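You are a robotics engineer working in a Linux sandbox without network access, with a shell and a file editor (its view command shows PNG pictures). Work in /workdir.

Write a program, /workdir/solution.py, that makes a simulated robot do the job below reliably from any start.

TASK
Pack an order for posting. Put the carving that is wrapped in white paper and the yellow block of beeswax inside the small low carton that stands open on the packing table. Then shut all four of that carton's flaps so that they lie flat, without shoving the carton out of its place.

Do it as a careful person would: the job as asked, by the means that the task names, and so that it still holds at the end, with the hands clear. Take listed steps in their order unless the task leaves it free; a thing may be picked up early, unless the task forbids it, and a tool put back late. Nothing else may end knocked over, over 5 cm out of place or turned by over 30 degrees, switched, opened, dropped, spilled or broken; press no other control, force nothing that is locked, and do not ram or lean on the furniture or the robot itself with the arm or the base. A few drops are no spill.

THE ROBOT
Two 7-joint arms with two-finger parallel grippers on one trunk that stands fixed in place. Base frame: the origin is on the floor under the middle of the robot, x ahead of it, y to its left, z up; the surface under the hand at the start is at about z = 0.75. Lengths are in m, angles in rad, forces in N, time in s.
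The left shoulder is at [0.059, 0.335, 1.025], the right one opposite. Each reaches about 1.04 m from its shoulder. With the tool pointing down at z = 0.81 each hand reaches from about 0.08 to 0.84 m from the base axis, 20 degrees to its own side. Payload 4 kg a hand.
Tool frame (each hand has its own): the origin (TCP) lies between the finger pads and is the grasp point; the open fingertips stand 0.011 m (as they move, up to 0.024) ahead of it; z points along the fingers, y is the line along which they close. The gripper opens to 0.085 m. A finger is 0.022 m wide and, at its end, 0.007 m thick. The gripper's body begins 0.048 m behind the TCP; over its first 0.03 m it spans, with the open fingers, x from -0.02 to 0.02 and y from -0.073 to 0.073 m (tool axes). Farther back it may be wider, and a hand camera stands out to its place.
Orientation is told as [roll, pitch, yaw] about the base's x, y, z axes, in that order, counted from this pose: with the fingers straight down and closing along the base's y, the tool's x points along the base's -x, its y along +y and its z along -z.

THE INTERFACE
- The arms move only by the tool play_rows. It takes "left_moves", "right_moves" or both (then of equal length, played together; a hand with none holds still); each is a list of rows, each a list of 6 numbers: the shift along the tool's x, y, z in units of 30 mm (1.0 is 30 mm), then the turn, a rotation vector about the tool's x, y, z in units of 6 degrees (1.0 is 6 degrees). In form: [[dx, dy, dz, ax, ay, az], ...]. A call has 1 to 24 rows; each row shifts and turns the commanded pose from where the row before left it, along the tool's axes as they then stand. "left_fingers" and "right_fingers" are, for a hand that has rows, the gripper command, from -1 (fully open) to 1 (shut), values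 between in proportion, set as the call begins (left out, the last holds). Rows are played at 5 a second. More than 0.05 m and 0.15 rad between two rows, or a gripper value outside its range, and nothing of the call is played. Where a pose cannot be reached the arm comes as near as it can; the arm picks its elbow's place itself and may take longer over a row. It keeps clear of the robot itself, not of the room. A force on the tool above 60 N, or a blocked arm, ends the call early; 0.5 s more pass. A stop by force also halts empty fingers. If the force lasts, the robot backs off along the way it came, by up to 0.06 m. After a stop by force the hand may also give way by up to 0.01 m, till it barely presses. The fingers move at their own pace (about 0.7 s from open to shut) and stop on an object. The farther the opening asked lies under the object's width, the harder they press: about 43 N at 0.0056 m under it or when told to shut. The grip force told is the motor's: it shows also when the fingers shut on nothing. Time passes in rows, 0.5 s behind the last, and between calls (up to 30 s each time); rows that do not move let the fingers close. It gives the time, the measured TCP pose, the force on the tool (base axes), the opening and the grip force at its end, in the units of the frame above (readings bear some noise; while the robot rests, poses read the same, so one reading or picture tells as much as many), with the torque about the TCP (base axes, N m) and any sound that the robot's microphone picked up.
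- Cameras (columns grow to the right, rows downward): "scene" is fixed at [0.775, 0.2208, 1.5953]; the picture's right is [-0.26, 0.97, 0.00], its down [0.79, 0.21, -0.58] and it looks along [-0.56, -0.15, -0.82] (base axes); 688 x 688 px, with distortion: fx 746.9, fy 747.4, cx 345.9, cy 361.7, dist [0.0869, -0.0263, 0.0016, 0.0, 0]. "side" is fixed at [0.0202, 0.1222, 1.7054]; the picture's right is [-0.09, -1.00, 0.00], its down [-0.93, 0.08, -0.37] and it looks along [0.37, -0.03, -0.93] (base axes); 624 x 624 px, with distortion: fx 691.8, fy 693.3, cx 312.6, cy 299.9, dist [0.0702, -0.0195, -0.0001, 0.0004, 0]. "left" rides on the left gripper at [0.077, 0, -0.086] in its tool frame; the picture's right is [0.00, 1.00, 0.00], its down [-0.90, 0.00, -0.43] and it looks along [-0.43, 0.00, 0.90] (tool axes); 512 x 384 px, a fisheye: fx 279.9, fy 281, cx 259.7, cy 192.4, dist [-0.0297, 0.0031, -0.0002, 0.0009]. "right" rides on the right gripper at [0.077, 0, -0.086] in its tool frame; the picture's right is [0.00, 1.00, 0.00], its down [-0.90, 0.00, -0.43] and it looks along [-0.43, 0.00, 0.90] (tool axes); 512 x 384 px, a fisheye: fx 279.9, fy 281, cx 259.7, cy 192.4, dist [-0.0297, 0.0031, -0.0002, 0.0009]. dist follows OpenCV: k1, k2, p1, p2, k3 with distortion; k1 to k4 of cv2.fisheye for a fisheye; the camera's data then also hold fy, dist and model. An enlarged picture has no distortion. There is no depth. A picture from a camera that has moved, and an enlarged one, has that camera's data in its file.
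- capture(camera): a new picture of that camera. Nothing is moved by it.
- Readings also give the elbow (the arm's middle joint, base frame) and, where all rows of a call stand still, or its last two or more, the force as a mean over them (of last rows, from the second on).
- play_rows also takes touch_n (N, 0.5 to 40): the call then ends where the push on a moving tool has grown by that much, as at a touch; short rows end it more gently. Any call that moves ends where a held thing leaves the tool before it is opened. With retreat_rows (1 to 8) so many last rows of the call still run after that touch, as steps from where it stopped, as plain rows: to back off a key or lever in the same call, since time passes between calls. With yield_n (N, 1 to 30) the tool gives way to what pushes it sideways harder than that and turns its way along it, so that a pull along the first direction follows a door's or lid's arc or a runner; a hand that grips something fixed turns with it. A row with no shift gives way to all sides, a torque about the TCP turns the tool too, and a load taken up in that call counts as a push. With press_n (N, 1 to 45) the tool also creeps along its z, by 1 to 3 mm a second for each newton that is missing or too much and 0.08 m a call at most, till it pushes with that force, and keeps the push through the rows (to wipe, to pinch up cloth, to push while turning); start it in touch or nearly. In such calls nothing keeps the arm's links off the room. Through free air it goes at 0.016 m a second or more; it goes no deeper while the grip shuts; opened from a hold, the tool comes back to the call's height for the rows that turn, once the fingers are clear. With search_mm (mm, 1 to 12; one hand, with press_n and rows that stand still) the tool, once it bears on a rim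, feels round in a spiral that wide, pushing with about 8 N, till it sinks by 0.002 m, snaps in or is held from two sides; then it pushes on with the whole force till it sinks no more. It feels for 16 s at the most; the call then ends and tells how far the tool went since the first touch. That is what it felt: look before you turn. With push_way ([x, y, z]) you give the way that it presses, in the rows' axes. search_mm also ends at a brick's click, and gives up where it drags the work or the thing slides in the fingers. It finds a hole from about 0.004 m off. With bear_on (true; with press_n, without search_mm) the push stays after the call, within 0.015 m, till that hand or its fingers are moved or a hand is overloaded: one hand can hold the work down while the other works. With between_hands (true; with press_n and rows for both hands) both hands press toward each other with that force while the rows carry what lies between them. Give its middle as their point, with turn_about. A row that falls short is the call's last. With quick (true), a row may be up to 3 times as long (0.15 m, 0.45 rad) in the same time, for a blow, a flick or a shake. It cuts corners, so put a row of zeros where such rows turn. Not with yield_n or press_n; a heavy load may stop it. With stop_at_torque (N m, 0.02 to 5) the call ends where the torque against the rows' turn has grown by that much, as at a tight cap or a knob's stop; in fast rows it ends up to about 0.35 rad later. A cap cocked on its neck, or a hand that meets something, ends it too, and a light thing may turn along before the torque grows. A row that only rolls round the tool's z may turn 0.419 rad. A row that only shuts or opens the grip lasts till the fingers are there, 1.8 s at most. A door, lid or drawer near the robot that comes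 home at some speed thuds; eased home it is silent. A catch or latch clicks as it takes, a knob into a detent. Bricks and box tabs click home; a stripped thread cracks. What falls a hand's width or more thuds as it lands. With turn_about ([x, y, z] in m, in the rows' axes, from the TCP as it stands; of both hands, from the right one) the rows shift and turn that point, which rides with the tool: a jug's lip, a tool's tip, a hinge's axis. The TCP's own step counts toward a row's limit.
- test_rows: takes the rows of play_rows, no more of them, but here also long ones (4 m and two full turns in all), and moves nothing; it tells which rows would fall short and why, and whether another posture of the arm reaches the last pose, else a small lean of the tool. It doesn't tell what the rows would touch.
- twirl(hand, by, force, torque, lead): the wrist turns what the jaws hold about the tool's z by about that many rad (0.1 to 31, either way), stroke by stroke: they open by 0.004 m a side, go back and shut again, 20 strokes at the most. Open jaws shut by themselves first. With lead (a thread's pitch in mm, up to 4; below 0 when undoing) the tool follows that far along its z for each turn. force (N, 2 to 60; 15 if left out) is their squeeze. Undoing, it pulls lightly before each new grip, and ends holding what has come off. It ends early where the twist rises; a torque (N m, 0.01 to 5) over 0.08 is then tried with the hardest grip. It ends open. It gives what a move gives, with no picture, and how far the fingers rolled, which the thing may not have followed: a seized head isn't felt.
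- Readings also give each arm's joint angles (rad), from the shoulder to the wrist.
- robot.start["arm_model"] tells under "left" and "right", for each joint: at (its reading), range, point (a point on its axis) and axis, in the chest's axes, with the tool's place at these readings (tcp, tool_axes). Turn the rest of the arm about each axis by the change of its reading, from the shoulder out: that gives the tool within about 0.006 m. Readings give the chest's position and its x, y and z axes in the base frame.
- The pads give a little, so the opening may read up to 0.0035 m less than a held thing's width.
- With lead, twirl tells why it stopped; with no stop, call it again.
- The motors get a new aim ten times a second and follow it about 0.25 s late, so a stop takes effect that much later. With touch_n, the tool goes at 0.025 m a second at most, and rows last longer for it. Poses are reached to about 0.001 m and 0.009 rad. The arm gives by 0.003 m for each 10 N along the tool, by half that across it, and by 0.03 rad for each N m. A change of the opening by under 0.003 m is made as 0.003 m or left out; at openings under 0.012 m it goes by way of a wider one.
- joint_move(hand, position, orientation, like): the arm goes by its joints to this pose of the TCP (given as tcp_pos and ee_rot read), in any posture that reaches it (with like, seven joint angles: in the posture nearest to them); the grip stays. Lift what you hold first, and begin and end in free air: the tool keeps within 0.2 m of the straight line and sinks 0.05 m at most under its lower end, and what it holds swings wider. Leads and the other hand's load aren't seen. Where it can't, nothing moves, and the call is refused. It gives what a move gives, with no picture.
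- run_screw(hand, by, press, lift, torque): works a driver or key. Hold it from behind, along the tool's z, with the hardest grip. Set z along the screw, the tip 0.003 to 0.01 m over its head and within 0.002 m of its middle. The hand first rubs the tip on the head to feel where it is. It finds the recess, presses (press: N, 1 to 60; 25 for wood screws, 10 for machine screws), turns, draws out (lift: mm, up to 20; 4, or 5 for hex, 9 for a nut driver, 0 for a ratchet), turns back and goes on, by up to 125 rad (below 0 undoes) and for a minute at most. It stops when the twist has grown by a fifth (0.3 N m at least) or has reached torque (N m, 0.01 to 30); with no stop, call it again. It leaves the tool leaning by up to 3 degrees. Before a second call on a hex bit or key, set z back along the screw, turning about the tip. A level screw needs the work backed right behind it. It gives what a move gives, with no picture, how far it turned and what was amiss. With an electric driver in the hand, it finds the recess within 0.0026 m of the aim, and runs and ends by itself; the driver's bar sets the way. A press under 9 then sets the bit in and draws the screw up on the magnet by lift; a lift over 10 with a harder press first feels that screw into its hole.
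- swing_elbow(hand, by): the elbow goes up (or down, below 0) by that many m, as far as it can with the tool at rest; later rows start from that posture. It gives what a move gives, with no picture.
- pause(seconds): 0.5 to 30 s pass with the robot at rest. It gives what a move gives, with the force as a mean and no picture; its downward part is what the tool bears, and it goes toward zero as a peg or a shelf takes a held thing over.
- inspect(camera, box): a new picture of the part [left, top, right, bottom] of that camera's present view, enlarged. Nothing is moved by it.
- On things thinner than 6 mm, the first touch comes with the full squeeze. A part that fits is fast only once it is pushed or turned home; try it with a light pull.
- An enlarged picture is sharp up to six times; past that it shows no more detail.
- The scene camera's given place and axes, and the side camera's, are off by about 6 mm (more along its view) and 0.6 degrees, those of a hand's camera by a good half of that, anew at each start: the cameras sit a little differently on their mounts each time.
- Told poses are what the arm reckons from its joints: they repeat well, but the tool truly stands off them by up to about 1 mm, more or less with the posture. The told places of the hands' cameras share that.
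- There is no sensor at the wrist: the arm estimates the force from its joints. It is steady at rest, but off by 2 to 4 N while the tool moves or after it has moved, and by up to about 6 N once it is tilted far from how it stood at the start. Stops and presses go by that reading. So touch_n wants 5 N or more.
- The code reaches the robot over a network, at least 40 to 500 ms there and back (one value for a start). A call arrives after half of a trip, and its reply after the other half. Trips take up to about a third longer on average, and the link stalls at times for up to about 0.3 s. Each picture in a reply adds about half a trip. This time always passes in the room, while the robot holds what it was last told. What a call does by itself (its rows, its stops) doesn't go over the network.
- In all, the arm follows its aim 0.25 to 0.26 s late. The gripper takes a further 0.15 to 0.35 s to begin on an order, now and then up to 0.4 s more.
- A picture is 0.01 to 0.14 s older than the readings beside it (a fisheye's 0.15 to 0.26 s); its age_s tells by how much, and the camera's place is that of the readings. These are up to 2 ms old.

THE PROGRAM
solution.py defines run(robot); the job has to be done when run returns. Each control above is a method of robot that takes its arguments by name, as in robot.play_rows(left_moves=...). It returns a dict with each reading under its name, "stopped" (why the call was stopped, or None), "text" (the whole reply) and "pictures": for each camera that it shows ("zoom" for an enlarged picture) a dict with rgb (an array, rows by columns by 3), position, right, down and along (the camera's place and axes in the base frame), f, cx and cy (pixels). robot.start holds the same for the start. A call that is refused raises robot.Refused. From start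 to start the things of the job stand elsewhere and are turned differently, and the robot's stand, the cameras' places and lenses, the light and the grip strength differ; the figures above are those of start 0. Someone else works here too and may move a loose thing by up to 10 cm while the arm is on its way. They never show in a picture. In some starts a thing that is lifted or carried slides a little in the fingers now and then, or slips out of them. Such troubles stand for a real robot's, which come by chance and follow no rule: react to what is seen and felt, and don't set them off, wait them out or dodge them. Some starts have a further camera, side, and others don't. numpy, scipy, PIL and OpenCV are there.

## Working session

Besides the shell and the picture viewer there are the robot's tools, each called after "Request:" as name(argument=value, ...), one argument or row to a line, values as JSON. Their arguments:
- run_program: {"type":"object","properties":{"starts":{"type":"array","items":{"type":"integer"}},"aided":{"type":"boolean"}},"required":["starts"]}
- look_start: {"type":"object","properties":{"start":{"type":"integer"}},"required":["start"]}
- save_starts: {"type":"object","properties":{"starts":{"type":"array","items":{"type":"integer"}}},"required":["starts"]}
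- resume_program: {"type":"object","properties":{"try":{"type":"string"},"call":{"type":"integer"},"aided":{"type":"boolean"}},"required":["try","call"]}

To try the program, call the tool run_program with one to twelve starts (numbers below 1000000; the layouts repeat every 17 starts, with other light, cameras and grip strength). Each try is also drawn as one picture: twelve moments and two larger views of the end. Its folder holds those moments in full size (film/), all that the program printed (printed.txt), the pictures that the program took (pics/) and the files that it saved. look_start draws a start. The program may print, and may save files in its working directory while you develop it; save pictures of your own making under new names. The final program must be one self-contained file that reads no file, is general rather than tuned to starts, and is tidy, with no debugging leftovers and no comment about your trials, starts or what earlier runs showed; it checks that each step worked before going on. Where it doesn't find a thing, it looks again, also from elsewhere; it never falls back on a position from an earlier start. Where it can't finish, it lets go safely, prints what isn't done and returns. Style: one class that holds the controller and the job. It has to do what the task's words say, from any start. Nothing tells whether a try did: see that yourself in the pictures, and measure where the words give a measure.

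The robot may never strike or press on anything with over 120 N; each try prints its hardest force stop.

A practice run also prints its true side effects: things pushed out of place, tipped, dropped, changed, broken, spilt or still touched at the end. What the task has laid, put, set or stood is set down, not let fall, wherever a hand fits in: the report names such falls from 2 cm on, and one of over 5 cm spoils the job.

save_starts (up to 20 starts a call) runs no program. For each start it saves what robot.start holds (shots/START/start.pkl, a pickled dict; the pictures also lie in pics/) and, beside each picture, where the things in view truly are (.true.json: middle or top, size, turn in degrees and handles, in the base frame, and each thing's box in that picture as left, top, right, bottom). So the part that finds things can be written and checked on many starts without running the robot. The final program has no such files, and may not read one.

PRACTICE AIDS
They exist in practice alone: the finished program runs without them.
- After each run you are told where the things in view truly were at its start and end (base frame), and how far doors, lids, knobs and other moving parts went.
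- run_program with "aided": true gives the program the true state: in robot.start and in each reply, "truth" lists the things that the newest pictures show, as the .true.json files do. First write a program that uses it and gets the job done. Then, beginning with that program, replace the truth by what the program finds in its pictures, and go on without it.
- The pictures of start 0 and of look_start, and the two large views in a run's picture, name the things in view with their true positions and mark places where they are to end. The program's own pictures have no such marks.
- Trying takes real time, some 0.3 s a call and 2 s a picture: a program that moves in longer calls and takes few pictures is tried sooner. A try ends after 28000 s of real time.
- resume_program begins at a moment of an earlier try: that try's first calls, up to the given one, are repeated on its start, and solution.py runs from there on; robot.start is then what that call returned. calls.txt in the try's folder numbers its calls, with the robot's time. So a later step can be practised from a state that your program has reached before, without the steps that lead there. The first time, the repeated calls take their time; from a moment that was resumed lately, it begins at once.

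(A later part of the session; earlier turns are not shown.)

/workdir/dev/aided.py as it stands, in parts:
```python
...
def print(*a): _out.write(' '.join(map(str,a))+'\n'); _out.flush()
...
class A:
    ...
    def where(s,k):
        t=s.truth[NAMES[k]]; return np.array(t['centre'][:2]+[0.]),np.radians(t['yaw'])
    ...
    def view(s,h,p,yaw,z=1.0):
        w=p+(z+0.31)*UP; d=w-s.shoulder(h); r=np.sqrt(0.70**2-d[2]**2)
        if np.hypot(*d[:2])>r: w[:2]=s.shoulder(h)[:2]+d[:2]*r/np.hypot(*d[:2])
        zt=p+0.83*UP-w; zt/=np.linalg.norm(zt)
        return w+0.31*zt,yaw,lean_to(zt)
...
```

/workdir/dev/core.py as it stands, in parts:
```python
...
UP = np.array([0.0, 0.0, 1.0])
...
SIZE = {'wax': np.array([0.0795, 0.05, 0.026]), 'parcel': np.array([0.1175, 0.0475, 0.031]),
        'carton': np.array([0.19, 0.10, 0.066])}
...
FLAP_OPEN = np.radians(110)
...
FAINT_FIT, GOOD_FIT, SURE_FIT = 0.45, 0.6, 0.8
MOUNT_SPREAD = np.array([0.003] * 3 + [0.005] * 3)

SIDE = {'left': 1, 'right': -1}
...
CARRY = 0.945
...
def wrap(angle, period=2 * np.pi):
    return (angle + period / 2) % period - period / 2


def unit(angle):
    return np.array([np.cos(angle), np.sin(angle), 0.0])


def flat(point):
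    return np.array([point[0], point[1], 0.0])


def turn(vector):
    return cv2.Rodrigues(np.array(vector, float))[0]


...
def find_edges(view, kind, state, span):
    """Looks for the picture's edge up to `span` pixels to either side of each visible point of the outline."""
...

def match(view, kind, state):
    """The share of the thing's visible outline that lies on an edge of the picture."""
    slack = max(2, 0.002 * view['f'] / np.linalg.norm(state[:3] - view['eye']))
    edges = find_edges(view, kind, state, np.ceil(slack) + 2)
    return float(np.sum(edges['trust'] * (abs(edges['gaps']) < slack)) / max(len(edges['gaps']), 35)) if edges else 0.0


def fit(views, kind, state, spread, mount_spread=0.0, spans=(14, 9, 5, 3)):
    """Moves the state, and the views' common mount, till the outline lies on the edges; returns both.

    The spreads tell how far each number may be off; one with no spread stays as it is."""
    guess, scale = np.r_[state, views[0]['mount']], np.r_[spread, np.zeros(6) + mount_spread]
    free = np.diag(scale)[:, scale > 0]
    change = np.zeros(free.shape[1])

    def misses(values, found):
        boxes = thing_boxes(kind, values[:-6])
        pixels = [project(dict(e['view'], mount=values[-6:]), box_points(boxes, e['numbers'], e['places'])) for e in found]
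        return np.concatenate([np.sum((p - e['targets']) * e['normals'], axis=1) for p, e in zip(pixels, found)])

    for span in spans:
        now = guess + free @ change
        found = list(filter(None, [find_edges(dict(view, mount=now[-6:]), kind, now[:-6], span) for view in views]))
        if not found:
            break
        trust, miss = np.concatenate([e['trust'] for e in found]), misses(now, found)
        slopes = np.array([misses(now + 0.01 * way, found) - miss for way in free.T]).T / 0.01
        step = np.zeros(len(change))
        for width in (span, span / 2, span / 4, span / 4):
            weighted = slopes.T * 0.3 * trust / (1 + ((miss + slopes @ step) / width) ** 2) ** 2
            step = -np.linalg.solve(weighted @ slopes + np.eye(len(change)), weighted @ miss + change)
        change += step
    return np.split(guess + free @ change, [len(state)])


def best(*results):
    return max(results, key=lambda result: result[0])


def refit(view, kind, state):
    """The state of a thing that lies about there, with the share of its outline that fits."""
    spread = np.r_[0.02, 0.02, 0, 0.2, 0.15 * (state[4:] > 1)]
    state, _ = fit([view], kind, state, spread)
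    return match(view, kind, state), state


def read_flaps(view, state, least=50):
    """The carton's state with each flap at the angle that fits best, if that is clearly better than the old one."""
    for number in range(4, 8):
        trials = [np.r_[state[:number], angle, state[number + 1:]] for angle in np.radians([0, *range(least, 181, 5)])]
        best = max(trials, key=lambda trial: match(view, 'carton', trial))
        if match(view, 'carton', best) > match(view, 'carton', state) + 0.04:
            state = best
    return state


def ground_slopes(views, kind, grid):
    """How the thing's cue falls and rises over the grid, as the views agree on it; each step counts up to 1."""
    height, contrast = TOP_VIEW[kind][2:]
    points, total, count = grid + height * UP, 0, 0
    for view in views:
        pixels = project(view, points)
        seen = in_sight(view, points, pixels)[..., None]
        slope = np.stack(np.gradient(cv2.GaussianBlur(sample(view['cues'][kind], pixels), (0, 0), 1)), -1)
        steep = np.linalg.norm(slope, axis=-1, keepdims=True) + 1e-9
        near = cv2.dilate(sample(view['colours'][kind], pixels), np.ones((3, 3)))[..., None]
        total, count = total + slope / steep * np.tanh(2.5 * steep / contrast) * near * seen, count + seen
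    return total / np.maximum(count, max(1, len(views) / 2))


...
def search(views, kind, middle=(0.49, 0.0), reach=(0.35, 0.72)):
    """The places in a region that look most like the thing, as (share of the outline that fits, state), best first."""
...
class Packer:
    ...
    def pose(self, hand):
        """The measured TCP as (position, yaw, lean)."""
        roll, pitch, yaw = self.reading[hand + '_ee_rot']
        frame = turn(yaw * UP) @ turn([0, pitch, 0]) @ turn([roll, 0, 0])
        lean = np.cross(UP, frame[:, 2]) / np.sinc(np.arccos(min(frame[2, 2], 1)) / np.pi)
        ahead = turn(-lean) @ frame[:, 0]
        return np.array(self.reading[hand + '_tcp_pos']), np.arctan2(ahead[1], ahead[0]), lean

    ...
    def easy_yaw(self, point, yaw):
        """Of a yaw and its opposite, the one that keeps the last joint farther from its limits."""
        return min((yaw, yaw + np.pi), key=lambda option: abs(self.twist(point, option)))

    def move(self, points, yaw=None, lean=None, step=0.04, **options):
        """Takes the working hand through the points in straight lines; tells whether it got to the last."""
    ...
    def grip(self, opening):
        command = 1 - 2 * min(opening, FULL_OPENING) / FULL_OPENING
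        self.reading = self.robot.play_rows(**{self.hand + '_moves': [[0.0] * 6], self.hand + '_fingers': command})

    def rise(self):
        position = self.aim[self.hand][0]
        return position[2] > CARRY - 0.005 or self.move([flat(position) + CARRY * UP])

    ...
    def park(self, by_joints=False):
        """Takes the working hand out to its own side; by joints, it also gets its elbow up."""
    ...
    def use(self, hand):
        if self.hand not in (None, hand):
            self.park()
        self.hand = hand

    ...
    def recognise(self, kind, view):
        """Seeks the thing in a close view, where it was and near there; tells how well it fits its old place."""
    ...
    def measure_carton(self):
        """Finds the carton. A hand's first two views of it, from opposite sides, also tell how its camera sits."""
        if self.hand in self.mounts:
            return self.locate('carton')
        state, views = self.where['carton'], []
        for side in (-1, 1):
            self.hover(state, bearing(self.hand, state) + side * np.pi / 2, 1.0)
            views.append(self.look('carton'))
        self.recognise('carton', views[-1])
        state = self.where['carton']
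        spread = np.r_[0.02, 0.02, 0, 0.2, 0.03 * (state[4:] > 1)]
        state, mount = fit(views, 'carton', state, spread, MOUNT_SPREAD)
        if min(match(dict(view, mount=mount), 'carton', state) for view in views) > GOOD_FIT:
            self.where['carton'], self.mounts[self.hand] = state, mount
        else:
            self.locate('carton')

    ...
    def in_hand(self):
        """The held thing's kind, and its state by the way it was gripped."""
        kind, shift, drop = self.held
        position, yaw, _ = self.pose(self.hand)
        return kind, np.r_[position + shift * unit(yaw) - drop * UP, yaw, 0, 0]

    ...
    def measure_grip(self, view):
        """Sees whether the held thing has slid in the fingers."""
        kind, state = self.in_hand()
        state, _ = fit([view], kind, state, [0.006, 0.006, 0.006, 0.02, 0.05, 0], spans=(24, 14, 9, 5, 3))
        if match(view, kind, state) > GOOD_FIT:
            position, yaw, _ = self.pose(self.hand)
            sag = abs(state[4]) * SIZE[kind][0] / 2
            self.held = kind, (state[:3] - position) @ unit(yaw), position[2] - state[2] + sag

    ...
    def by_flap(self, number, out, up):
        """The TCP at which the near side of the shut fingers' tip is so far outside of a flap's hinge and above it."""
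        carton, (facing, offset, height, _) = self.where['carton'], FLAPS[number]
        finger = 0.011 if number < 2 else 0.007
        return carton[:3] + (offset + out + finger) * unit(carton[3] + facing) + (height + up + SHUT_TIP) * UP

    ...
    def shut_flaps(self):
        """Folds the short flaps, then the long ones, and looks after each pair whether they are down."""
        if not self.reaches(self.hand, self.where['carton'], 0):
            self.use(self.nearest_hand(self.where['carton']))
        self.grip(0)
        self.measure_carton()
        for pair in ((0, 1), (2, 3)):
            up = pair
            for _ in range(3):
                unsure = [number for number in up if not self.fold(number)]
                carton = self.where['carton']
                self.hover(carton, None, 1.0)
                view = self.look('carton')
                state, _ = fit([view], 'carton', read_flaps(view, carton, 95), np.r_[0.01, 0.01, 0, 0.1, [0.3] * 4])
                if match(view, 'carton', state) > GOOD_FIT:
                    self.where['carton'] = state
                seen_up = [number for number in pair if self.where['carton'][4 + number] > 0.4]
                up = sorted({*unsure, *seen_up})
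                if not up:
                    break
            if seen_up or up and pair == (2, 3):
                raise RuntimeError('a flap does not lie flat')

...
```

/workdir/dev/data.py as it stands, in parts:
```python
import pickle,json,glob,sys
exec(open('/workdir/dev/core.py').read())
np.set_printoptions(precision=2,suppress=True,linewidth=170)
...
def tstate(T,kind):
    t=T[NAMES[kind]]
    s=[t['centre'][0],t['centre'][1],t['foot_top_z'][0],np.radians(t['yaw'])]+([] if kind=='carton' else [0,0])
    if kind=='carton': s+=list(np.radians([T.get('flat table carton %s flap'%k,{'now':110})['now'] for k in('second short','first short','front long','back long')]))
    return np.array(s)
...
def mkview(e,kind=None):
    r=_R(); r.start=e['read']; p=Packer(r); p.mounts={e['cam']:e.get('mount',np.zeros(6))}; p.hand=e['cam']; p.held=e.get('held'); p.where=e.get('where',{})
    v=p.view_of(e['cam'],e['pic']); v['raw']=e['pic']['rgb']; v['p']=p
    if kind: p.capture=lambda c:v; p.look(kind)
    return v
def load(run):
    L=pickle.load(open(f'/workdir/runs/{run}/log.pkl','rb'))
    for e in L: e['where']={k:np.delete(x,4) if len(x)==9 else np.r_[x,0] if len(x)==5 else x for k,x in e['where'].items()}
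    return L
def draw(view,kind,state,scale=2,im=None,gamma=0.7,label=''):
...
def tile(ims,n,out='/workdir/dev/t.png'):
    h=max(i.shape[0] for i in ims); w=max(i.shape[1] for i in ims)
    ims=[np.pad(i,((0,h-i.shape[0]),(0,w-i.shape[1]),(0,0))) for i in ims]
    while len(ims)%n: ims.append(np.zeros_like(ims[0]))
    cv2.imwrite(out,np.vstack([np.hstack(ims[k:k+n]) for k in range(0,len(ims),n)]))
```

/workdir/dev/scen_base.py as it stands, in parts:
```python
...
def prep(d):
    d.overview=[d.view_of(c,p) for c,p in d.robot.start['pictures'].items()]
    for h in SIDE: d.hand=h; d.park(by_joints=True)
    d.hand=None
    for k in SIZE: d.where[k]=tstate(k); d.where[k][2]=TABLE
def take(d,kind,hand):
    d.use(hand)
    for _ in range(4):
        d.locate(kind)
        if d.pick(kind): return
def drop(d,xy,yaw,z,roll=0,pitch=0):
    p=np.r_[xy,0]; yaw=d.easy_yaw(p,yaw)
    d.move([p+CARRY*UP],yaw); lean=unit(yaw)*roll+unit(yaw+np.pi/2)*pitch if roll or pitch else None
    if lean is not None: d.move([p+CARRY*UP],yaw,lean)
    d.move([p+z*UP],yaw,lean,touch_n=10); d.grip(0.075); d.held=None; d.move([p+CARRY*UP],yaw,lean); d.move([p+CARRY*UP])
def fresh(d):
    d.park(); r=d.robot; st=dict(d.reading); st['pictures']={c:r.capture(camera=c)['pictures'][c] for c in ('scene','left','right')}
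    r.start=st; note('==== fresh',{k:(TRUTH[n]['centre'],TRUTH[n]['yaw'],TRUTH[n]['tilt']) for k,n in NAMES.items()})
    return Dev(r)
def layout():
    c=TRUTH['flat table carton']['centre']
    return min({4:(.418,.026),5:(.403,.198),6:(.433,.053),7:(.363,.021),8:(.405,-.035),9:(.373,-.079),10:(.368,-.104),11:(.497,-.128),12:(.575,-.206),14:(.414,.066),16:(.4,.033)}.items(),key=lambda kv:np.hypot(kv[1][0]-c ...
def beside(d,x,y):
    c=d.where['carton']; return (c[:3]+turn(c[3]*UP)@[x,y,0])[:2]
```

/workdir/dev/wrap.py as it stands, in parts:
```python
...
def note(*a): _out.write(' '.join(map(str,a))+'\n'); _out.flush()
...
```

```bash
cd /workdir; grep -E "#2[4-9]|measure_carton|shut_flaps" runs/013_start46/notes.txt | cut -c1-200; cat > /tmp/w.py <<'E'
import sys; sys.path.insert(0,'/workdir/dev')
from data import *
L=load('013_start46'); ims=[]
for n,k in ((27,'carton'),(24,'parcel'),(28,'carton'),(25,'carton')):
    e=L[n]; v=mkview(e,k); p=v['p']; p.recognise(k,v); ims.append(draw(v,k,p.where[k],scale=1.4,label=str(n)))
tile(ims,2)
E
python3 /tmp/w.py
```

```text
 49 116.1  measure_carton [] right -> None err [1.4 0.5 0. ] -0.2 tilt 0 flaps [123. 111. 112. 113.] true [110. 110. 110. 110.] mount [ 1.4  1.8  2.9 -2.7  0.9  0.1]
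 77 171.4  measure_carton [] right -> None err [0.4 4.2 0. ] -0.2 tilt 0 flaps [111. 111. 112. 112.] true [110. 110. 110. 110.] mount [ 1.4  1.8  2.9 -2.7  0.9  0.1]
 83 183.8   recognise ['parcel'] right -> 0.7988815903663635 #24 share 0.80 err [0.  1.6 0. ] -0.3 tilt 0
 88 194.8   measure_grip [] right -> None #25 held [-3.6 31.7] err [-0.4  4.2  3.9] -0.3 tilt 0 carton 0.82 err [0.5 4.5 0. ] -0.2 tilt 0 flaps [111. 111. 112. 112.] true [110. 110. 110. 110.]
 94 206.7   recognise ['parcel'] right -> 0.9767441749572754 #26 share 0.98 err [ 1.3  1.7 -1. ] -0.5 tilt 0
 97 210.2     recognise ['carton'] right -> 0.6058651804924011 #27 share 0.61 err [-3.4  2.2  0. ] -0.5 tilt 0 flaps [112. 110.  82. 138.] true [110.  110.  155.  154.8]
 97 210.2   measure_carton [] right -> None err [-3.4  2.2  0. ] -0.5 tilt 0 flaps [112. 110.  82. 138.] true [110.  110.  155.  154.8] mount [ 1.4  1.8  2.9 -2.7  0.9  0.1]
121 269.6  shut_flaps [] right -> None err [0.8 2.9 0. ] -0.5 tilt -0 flaps [ 7.  2. 16. 12.] true [-0. -0. -0. -0.]
```

View /workdir/dev/t.png

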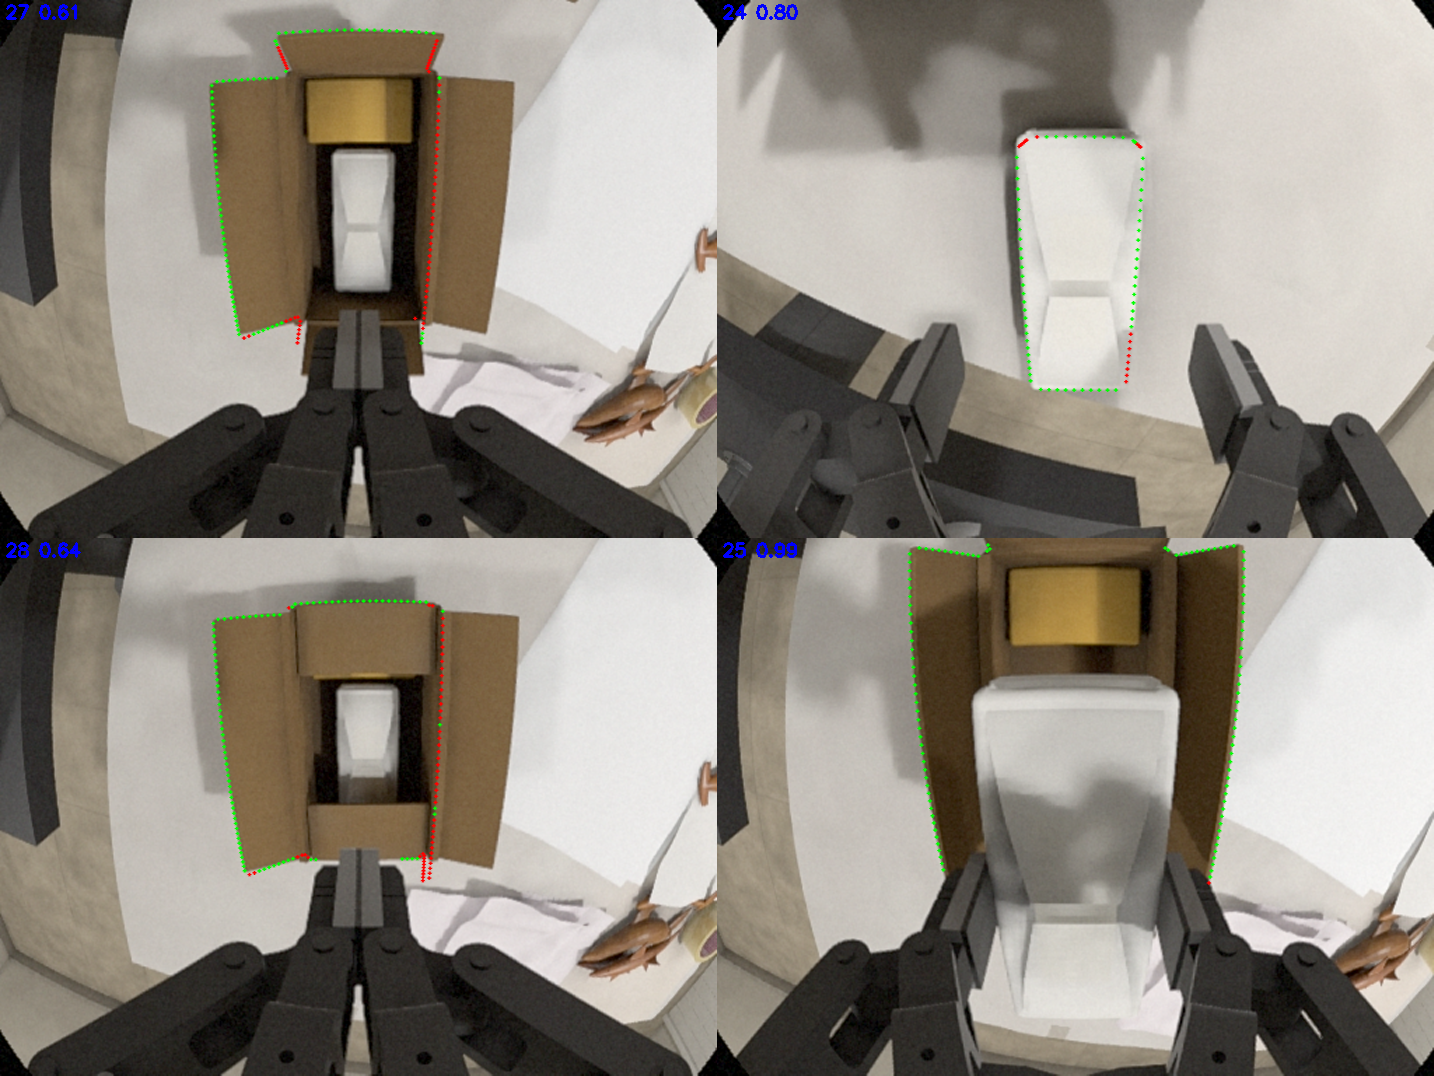

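```bash
cd /workdir; python3 - <<'E'
s=open('dev/core.py').read()
def rep(a,b):
    global s
    assert s.count(a)==1,(a,s.count(a))
    s=s.replace(a,b)
def between(a,b,new):
    global s
    i=s.index(a); j=s.index(b,i); s=s[:i]+new+s[j:]
between("def match(","def fit(",'''def match(view, kind, state, play=0.002):
    """The share of the thing's visible outline that lies on an edge of the picture, within that play."""
    slack = max(2, play * view['f'] / np.linalg.norm(state[:3] - view['eye']))
    edges = find_edges(view, kind, state, np.ceil(slack) + 2)
    return float(edges['trust'] @ (abs(edges['gaps']) < slack) / max(len(edges['gaps']), 35)) if edges else 0.0


''')
between("def read_flaps(","def ground_slopes(",'''def read_flaps(view, state, least=50):
    """The carton's state with each flap at the angle that fits best, if that is clearly better than the old one."""
    def score(trial):
        return match(view, 'carton', trial, 0.008) + match(view, 'carton', trial, 0.004) / 2

    for number in range(4, 8):
        trials = [np.r_[state[:number], angle, state[number + 1:]] for angle in np.radians([0, *range(least, 181, 5)])]
        _, state = best((score(state) + 0.06, state), *[(score(trial), trial) for trial in trials])
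    return state


''')
rep('''        state = self.where['carton']
        spread = np.r_[0.02, 0.02, 0, 0.2, 0.03 * (state[4:] > 1)]
        state, mount = fit(views, 'carton', state, spread, MOUNT_SPREAD)
''','''        place, flaps = np.split(self.where['carton'], [4])
        untouched = abs(flaps - FLAP_OPEN) < 0.35
        state, mount = fit(views, 'carton', np.r_[place, np.where(untouched, FLAP_OPEN, flaps)],
                           np.r_[0.02, 0.02, 0, 0.2, np.where(untouched, 0.03, 0.15)], MOUNT_SPREAD)
''')
open('dev/core.py','w').write(s)
E
cat > /tmp/w.py <<'E'
import sys; sys.path.insert(0,'/workdir/dev')
from data import *
import time
rng=np.random.default_rng(0); bad=0; tot=0; F=[]; C=[]
def align(s,T):
    return T if abs(wrap(s[3]-T[3]))<1.5 else np.r_[T[:3],T[3]+np.pi,T[[5,4,7,6]]]
t0=time.time()
for d in sorted(glob.glob('/workdir/runs/009_*')+glob.glob('/workdir/runs/01[1-3]_*')):
    run=d.split('/')[-1]; L=load(run); seen=set()
    for n,e in enumerate(L):
        if e['cam'] not in SIDE or 'carton' not in e['where']: continue
        T=tstate(e['truth'],'carton'); w=e['where']['carton']; T=align(w,T)
        if e['tag']=='measure_carton' and L[n-1]['tag']=='measure_carton' and e['cam'] not in seen:
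            seen.add(e['cam']); V=[mkview(x,'carton') for x in (L[n-1],e)]; p=V[1]['p']; p.mounts={}; it=iter(V); p.look=lambda k:next(it); p.hover=lambda *a:0; p.locate=lambda k:print('nocal',run)
            p.measure_carton(); C.append(np.linalg.norm((p.where['carton']-T)[:2])*1000)
        if e['tag']=='locate_carton' and T[6]>2.2 and T[4]>1:
            v=mkview(e,'carton'); p=v['p']; o=[]
            for k in range(4):
                p.where={'carton':w+np.r_[rng.normal(0,0.003,2),0,rng.normal(0,0.01),0,0,0,0]*(k>0)}; sh=p.recognise('carton',v); tot+=1
                if sh<0.75 or abs(p.where['carton']-T)[4:].max()>0.35: bad+=1; print(run,n,k,'%.2f'%sh,np.degrees(p.where['carton'][4:]).round())
        if e['tag']=='shut_flaps':
            v=mkview(e,'carton'); r=read_flaps(v,w,95); o=[]
            for z in (0,0.003):
                s,_=fit([v],'carton',r,np.r_[0.01,0.01,z,0.1,[0.3]*4]); o+=[np.degrees(s[4:][T[4:]<0.1]).max(),match(v,'carton',s),np.linalg.norm((s-T)[:2])*1000]
            F.append(o)
print(bad,tot,time.time()-t0); print('cal',np.sort(C).round(1)); F=np.array(F); print(F.max(0),F.min(0),np.median(F,0))
E
python3 /tmp/w.py
```

```text
011_start16 19 3 0.75 [ 79. 111. 158. 165.]
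013_start24 28 2 0.86 [ 83. 110. 158. 168.]
013_start46 27 0 0.61 [112. 110.  82. 138.]
013_start46 27 1 0.63 [112.  55.  80. 146.]
013_start46 27 2 0.58 [112. 110.  82. 138.]
013_start46 27 3 0.62 [112. 110.  82. 138.]
6 56 47.39116454124451
cal [0.2 0.5 0.7 0.9 1.  1.  1.  1.1 1.2 1.2 1.4 1.5 1.5 1.6 1.7 1.7 1.7 1.9 2.  2.1 2.2 2.3 2.4 2.4 2.6 3.5]
[16.24  0.98  4.15 11.83  0.97  3.84] [1.99 0.5  1.21 1.49 0.78 0.94] [8.83 0.94 1.97 6.41 0.92 2.02]
```

```bash
cd /workdir; cat > /tmp/w.py <<'E'
import sys; sys.path.insert(0,'/workdir/dev')
from data import *
L=load('013_start46'); e=L[27]; v=mkview(e,'carton'); w=e['where']['carton']; print(w[:4],np.degrees(w[4:]))
for n in (6,7):
  for play in (0.008,0.004):
    print(n,np.array([match(v,'carton',np.r_[w[:n],np.radians(a),w[n+1:]],play) for a in range(70,181,10)]))
r=read_flaps(v,w); print(np.degrees(r[4:]),refit(v,'carton',r),refit(v,'carton',w)[0],[(round(a,2),np.degrees(b[4:])) for a,b in search([v],'carton',w[:2],(.22,.22))])
T=w.copy(); T[6:]=np.radians(155); print(refit(v,'carton',T))
E
python3 /tmp/w.py
```

```text
[ 0.58 -0.2   0.75  1.83] [110.8  111.28 111.75 112.04]
6 [0.52 0.51 0.48 0.48 0.49 0.49 0.51 0.75 0.75 0.75 0.73 0.72]
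6 [0.47 0.45 0.43 0.44 0.44 0.44 0.44 0.46 0.57 0.66 0.47 0.42]
7 [0.46 0.44 0.47 0.48 0.49 0.49 0.59 0.75 0.75 0.74 0.71 0.71]
7 [0.43 0.41 0.43 0.43 0.44 0.45 0.46 0.56 0.72 0.67 0.67 0.44]
[110.8  111.28 155.   145.  ] (0.480093389749527, array([ 0.58, -0.2 ,  0.75,  1.84,  1.93,  1.95,  2.83,  2.58])) 0.4931402802467346 [(0.61, array([112.1 , 110.11,  81.81, 138.4 ])), (0.52, array([111.88, 110.06, 136.04,  83.03])), (0.38, array([112.54, 110.  , 107.33,  97.91])), (0.29, array([110.  , 113.36, 107.21, 102.04]))]
(0.4479241669178009, array([ 0.58, -0.2 ,  0.75,  1.84,  1.93,  1.95,  2.78,  2.8 ]))
```

```bash
cd /workdir; cat > /tmp/w.py <<'E'
import sys; sys.path.insert(0,'/workdir/dev')
from data import *
def align(s,T):
    return T if abs(wrap(s[3]-T[3]))<1.5 else np.r_[T[:3],T[3]+np.pi,T[[5,4,7,6]]]
for d in sorted(glob.glob('/workdir/runs/009_*')+glob.glob('/workdir/runs/01[1-3]_*')):
    run=d.split('/')[-1]; L=load(run); M={}; o=run[4:]
    for n,e in enumerate(L):
        if e['cam'] not in SIDE or 'carton' not in e['where']: continue
        T=tstate(e['truth'],'carton'); w=e['where']['carton']; T=align(w,T)
        if e['tag']=='measure_carton' and L[n-1]['tag']=='measure_carton' and e['cam'] not in M:
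            V=[mkview(x,'carton') for x in (L[n-1],e)]; p=V[1]['p']; p.mounts={}; it=iter(V); p.look=lambda k:next(it); p.hover=lambda *a:0
            p.measure_carton(); M[e['cam']]=p.mounts[e['cam']]
            _,m=fit(V,'carton',T,np.zeros(8),MOUNT_SPREAD)
            if e['cam']=='right': o+=' cal z %.1f truthcal z %.1f'%(M['right'][2]*1000,m[2]*1000)
        if e['tag']=='locate_carton' and T[6]>2.2 and T[4]>1:
            v=mkview(e,'carton'); v['mount']=M[e['cam']]; r=read_flaps(v,w); sh,s=refit(v,'carton',r)
            s2,m=fit([v],'carton',r,np.r_[0.02,0.02,0,0.2,[0.15]*4],np.r_[0,0,0.003,0,0,0])
            o+=' | %.2f e%.1f  -> %.2f e%.1f dz %.1f'%(sh,np.linalg.norm((s-T)[:2])*1000,match(dict(v,mount=m),'carton',s2),np.linalg.norm((s2-T)[:2])*1000,(m-v['mount'])[2]*1000)+str(np.degrees(s2-T)[4:].round())
    print(o)
E
python3 /tmp/w.py
```

```text
start10 cal z 0.9 truthcal z -0.5 | 0.96 e3.9  -> 0.97 e3.7 dz 1.4[-1.  3.  1.  0.]
start7 cal z -1.4 truthcal z -1.2 | 0.92 e2.8  -> 0.96 e2.7 dz 1.5[-0. -0.  3.  0.]
start8 cal z -4.1 truthcal z -5.3 | 0.93 e2.4  -> 0.95 e2.2 dz 1.5[-0.  3.  2.  1.]
start9 cal z -0.1 truthcal z -0.8 | 0.96 e1.2  -> 0.96 e1.7 dz 1.5[ 0. -0.  1. -1.]
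start14 cal z -5.0 truthcal z -1.9 | 0.98 e3.0  -> 0.98 e2.6 dz 1.0[-0. -2.  1.  1.]
start16 cal z 1.3 truthcal z 1.8 | 0.78 e2.4  -> 0.84 e2.1 dz 2.4[-4.  2.  3.  2.]
start21 cal z -2.2 truthcal z -0.7 | 0.91 e1.4  -> 0.93 e1.6 dz 1.7[-1. -0.  1.  1.]
start22 cal z -2.7 truthcal z -1.6 | 0.92 e2.3  -> 0.92 e2.2 dz 0.7[-0.  2.  2. -0.]
start23 cal z -4.8 truthcal z -6.3 | 0.90 e1.9  -> 0.91 e1.6 dz 1.0[-0.  2.  2.  1.]
start29 cal z -0.8 truthcal z -0.1 | 0.98 e1.3  -> 0.98 e1.3 dz 1.6[-0.  5.  1.  1.]
start21 cal z -2.1 truthcal z -0.5 | 0.92 e1.4  -> 0.93 e1.4 dz 1.4[-1.  1.  1.  1.]
start24 cal z -0.1 truthcal z 0.7 | 0.96 e2.3  -> 0.97 e2.0 dz 1.6[ 0. -1.  2.  2.]
start38 cal z -1.3 truthcal z -2.2 | 0.92 e1.8  -> 0.93 e1.6 dz 1.8[-1.  1.  2.  1.]
start46 cal z 6.9 truthcal z 3.6 | 0.98 e2.6  -> 0.99 e2.0 dz 2.3[-1.  3.  1.  1.]
```

```bash
cd /workdir; cat > /tmp/w.py <<'E'
import sys; sys.path.insert(0,'/workdir/dev')
from data import *
def align(s,T):
    return T if abs(wrap(s[3]-T[3]))<1.5 or len(T)<8 else np.r_[T[:3],T[3]+np.pi,T[[5,4,7,6]]]
R={}
for d in sorted(glob.glob('/workdir/runs/009_*')+glob.glob('/workdir/runs/01[1-3]_*')):
    run=d.split('/')[-1]; L=load(run)
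    for n,e in enumerate(L):
        if e['cam'] not in SIDE or '_' not in e['tag'] or e['tag']=='shut_flaps': continue
        k='carton' if 'put_in' in e['tag'] else e['tag'].split('_')[-1]
        if k not in SIZE: continue
        T=tstate(e['truth'],k); w=e['where'][k]; T=align(w,T); T[2]=w[2]
        if np.linalg.norm((T-w)[:2])>0.02: continue
        if k=='carton': w=np.r_[w[:4],T[4:]]
        v=mkview(e,k); o=[]
        for z in (0,0.002,0.004):
            s,m=fit([v],k,w,np.r_[0.02,0.02,0,0.2,0.15*(w[4:]>1)],np.r_[0,0,z,0,0,0])
            o+=[match(dict(v,mount=m),k,s),np.linalg.norm((s-T)[:2])*1000,(m-v['mount'])[2]*1000]
        R.setdefault(e['tag']+('_in' if k!='carton' and abs(tstate(e['truth'],k)[2]-0.754)<0.002 else ''),[]).append(o)
for t,r in R.items():
    r=np.array(r); print(f'{t:18}',len(r),'min share',r[:,0::3].min(0),'mean',r[:,0::3].mean(0),'err',r[:,1::3].mean(0),r[:,1::3].max(0),'dz',r[:,8].mean().round(1),r[:,8].std().round(1))
E
python3 /tmp/w.py
```

```text
measure_carton     52 min share [0.56 0.6  0.58] mean [0.9  0.93 0.93] err [3.6  3.62 3.78] [8.49 7.51 7.6 ] dz -2.3 3.0
locate_wax         27 min share [0.83 0.83 0.83] mean [0.98 0.98 0.99] err [1.69 1.72 1.8 ] [3.35 3.4  3.68] dz -1.5 1.6
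pick_wax           21 min share [0.61 0.98 0.98] mean [0.97 1.   1.  ] err [1.54 1.53 1.55] [2.94 3.19 3.26] dz -0.3 2.5
put_in_wax         14 min share [0.75 0.88 0.87] mean [0.91 0.95 0.94] err [1.47 1.25 1.2 ] [2.52 1.94 1.94] dz -1.4 2.4
locate_wax_in      28 min share [0.7 0.7 0.7] mean [0.88 0.88 0.89] err [1.24 1.24 1.25] [2.31 2.33 2.38] dz -1.2 1.2
locate_parcel      19 min share [0.97 0.98 0.98] mean [1. 1. 1.] err [2.16 2.19 2.23] [4.46 4.47 4.48] dz -0.9 1.2
pick_parcel        17 min share [0.76 0.75 0.8 ] mean [0.93 0.93 0.93] err [1.86 1.95 1.93] [3.74 3.82 3.83] dz -0.6 1.4
put_in_parcel      14 min share [0.79 0.79 0.78] mean [0.96 0.96 0.96] err [1.92 1.94 1.93] [4.74 4.33 3.93] dz -1.1 1.4
locate_parcel_in   14 min share [0.84 0.84 0.84] mean [0.92 0.91 0.92] err [2.41 2.42 2.43] [4.52 4.56 4.6 ] dz 1.4 1.3
locate_carton      26 min share [0.46 0.83 0.83] mean [0.92 0.94 0.94] err [1.9  1.85 1.9 ] [4.3  3.78 3.77] dz 0.2 2.1
```

```bash
cd /workdir; python3 - <<'E'
s=open('dev/core.py').read()
def rep(a,b):
    global s
    assert s.count(a)==1,(a,s.count(a))
    s=s.replace(a,b)
def between(a,b,new):
    global s
    i=s.index(a); j=s.index(b,i); s=s[:i]+new+s[j:]
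rep("MOUNT_SPREAD = np.array([0.003] * 3 + [0.005] * 3)","""# How far a camera's shift and turn may be off: all of them, or only its place along its view.
WHOLE_MOUNT = np.array([0.003, 0.003, 0.005, 0.005, 0.005, 0.005])
DEPTH_ONLY = np.array([0, 0, 0.003, 0, 0, 0])""")
between("def fit(","    free = np.diag",'''def fit(views, kind, state, spread, mount_spread=DEPTH_ONLY, spans=(14, 9, 5, 3)):
    """Moves the state, and the views' common mount, till the outline lies on the edges; gives (share, state, mount).

    The spreads tell how far each number may be off; one with no spread stays as it is."""
    guess, scale = np.r_[state, views[0]['mount']], np.r_[spread, mount_spread]
''')
rep("    return np.split(guess + free @ change, [len(state)])","""    state, mount = np.split(guess + free @ change, [len(state)])
    return min(match(dict(view, mount=mount), kind, state) for view in views), state, mount""")
between("def refit(","def read_flaps(",'''def refit(view, kind, state):
    """The share of the outline that fits, and the state, of a thing that lies about there."""
    return fit([view], kind, state, np.r_[0.02, 0.02, 0, 0.2, 0.15 * (state[4:] > 1)])[:2]


''')
between("        state, mount = fit(views, 'carton', np.r_[place","            self.where['carton'], self.mounts",'''        share, state, mount = fit(views, 'carton', np.r_[place, np.where(untouched, FLAP_OPEN, flaps)],
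                                  np.r_[0.02, 0.02, 0, 0.2, np.where(untouched, 0.03, 0.15)], WHOLE_MOUNT)
        if share > GOOD_FIT:
''')
between("        state, _ = fit([view], kind, state, [0.006","            position, yaw, _ = self.pose(self.hand)\n            sag",'''        share, state, _ = fit([view], kind, state, [0.006, 0.006, 0.006, 0.02, 0.05, 0], np.zeros(6), (24, 14, 9, 5, 3))
        if share > GOOD_FIT:
''')
between("                state, _ = fit([view], 'carton', read_flaps","                    self.where['carton'] = state\n                seen_up",'''                share, state, _ = fit([view], 'carton', read_flaps(view, carton, 95), [0.01, 0.01, 0, 0.1] + [0.3] * 4)
                if share > GOOD_FIT:
''')
rep("[4 + number] > 0.4]","[4 + number] > 0.45]")
open('dev/core.py','w').write(s)
E
cat > solution.py <<'E'
exec(open('/workdir/dev/scen_base.py').read())
def stand(d,kind,xy):
    p=np.r_[xy,0]; yaw=d.easy_yaw(p,0); lean=unit(yaw)*1.5*(1 if d.hand=='right' else -1)*np.sign(unit(yaw)[0])
    d.move([p+CARRY*UP],yaw); d.move([p+CARRY*UP],yaw,lean); d.move([p+0.815*UP],yaw,lean,touch_n=12); d.grip(0.085); d.held=None
    q=p-0.07*np.cross(UP,lean)/1.5*1
    back=turn(lean)@UP*0.07; d.move([d.aim[d.hand][0]+back],yaw,lean); d.move([flat(d.aim[d.hand][0])+CARRY*UP],yaw,lean); d.move([flat(d.aim[d.hand][0])+CARRY*UP])
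def lean_flap(d,n,deg):
    d.grip(0); c=d.where['carton']; d.rise(); d.move([d.by_flap(n,0.035,0.09)],d.easy_yaw(c,c[3])); d.move([d.by_flap(n,0.035,0.028)]); d.move([d.by_flap(n,-0.028/np.tan(np.radians(deg))+0.002,0.028)],step=0.01); d.rise()
def JOB(d):
    prep(d); n=layout(); c=d.where['carton']
    if n==7:
        take(d,'wax','left'); stand(d,'wax',(0.45,0.3))
        take(d,'parcel','right'); stand(d,'parcel',(0.45,-0.3))
    if n==9:
        d.use('right'); lean_flap(d,0,55); lean_flap(d,2,65)
    if n==14:
        take(d,'wax','left'); drop(d,beside(d,0.02,0),c[3]+0.2,0.82); d.park()
    if n==16:
        f=fresh(d) if d.use('right') is None else 0; orig=f.make_room
        def hook():
            orig(); h=f.hand; w=dict(f.where); take(f,'parcel','right'); drop(f,(0.45,0.33),0.5,0.787); f.where=w; f.park(); f.hand=h; note('==== moved')
        f.make_room=hook; return f.run()
    fresh(d).run()
E
```

```text
(no output)
```

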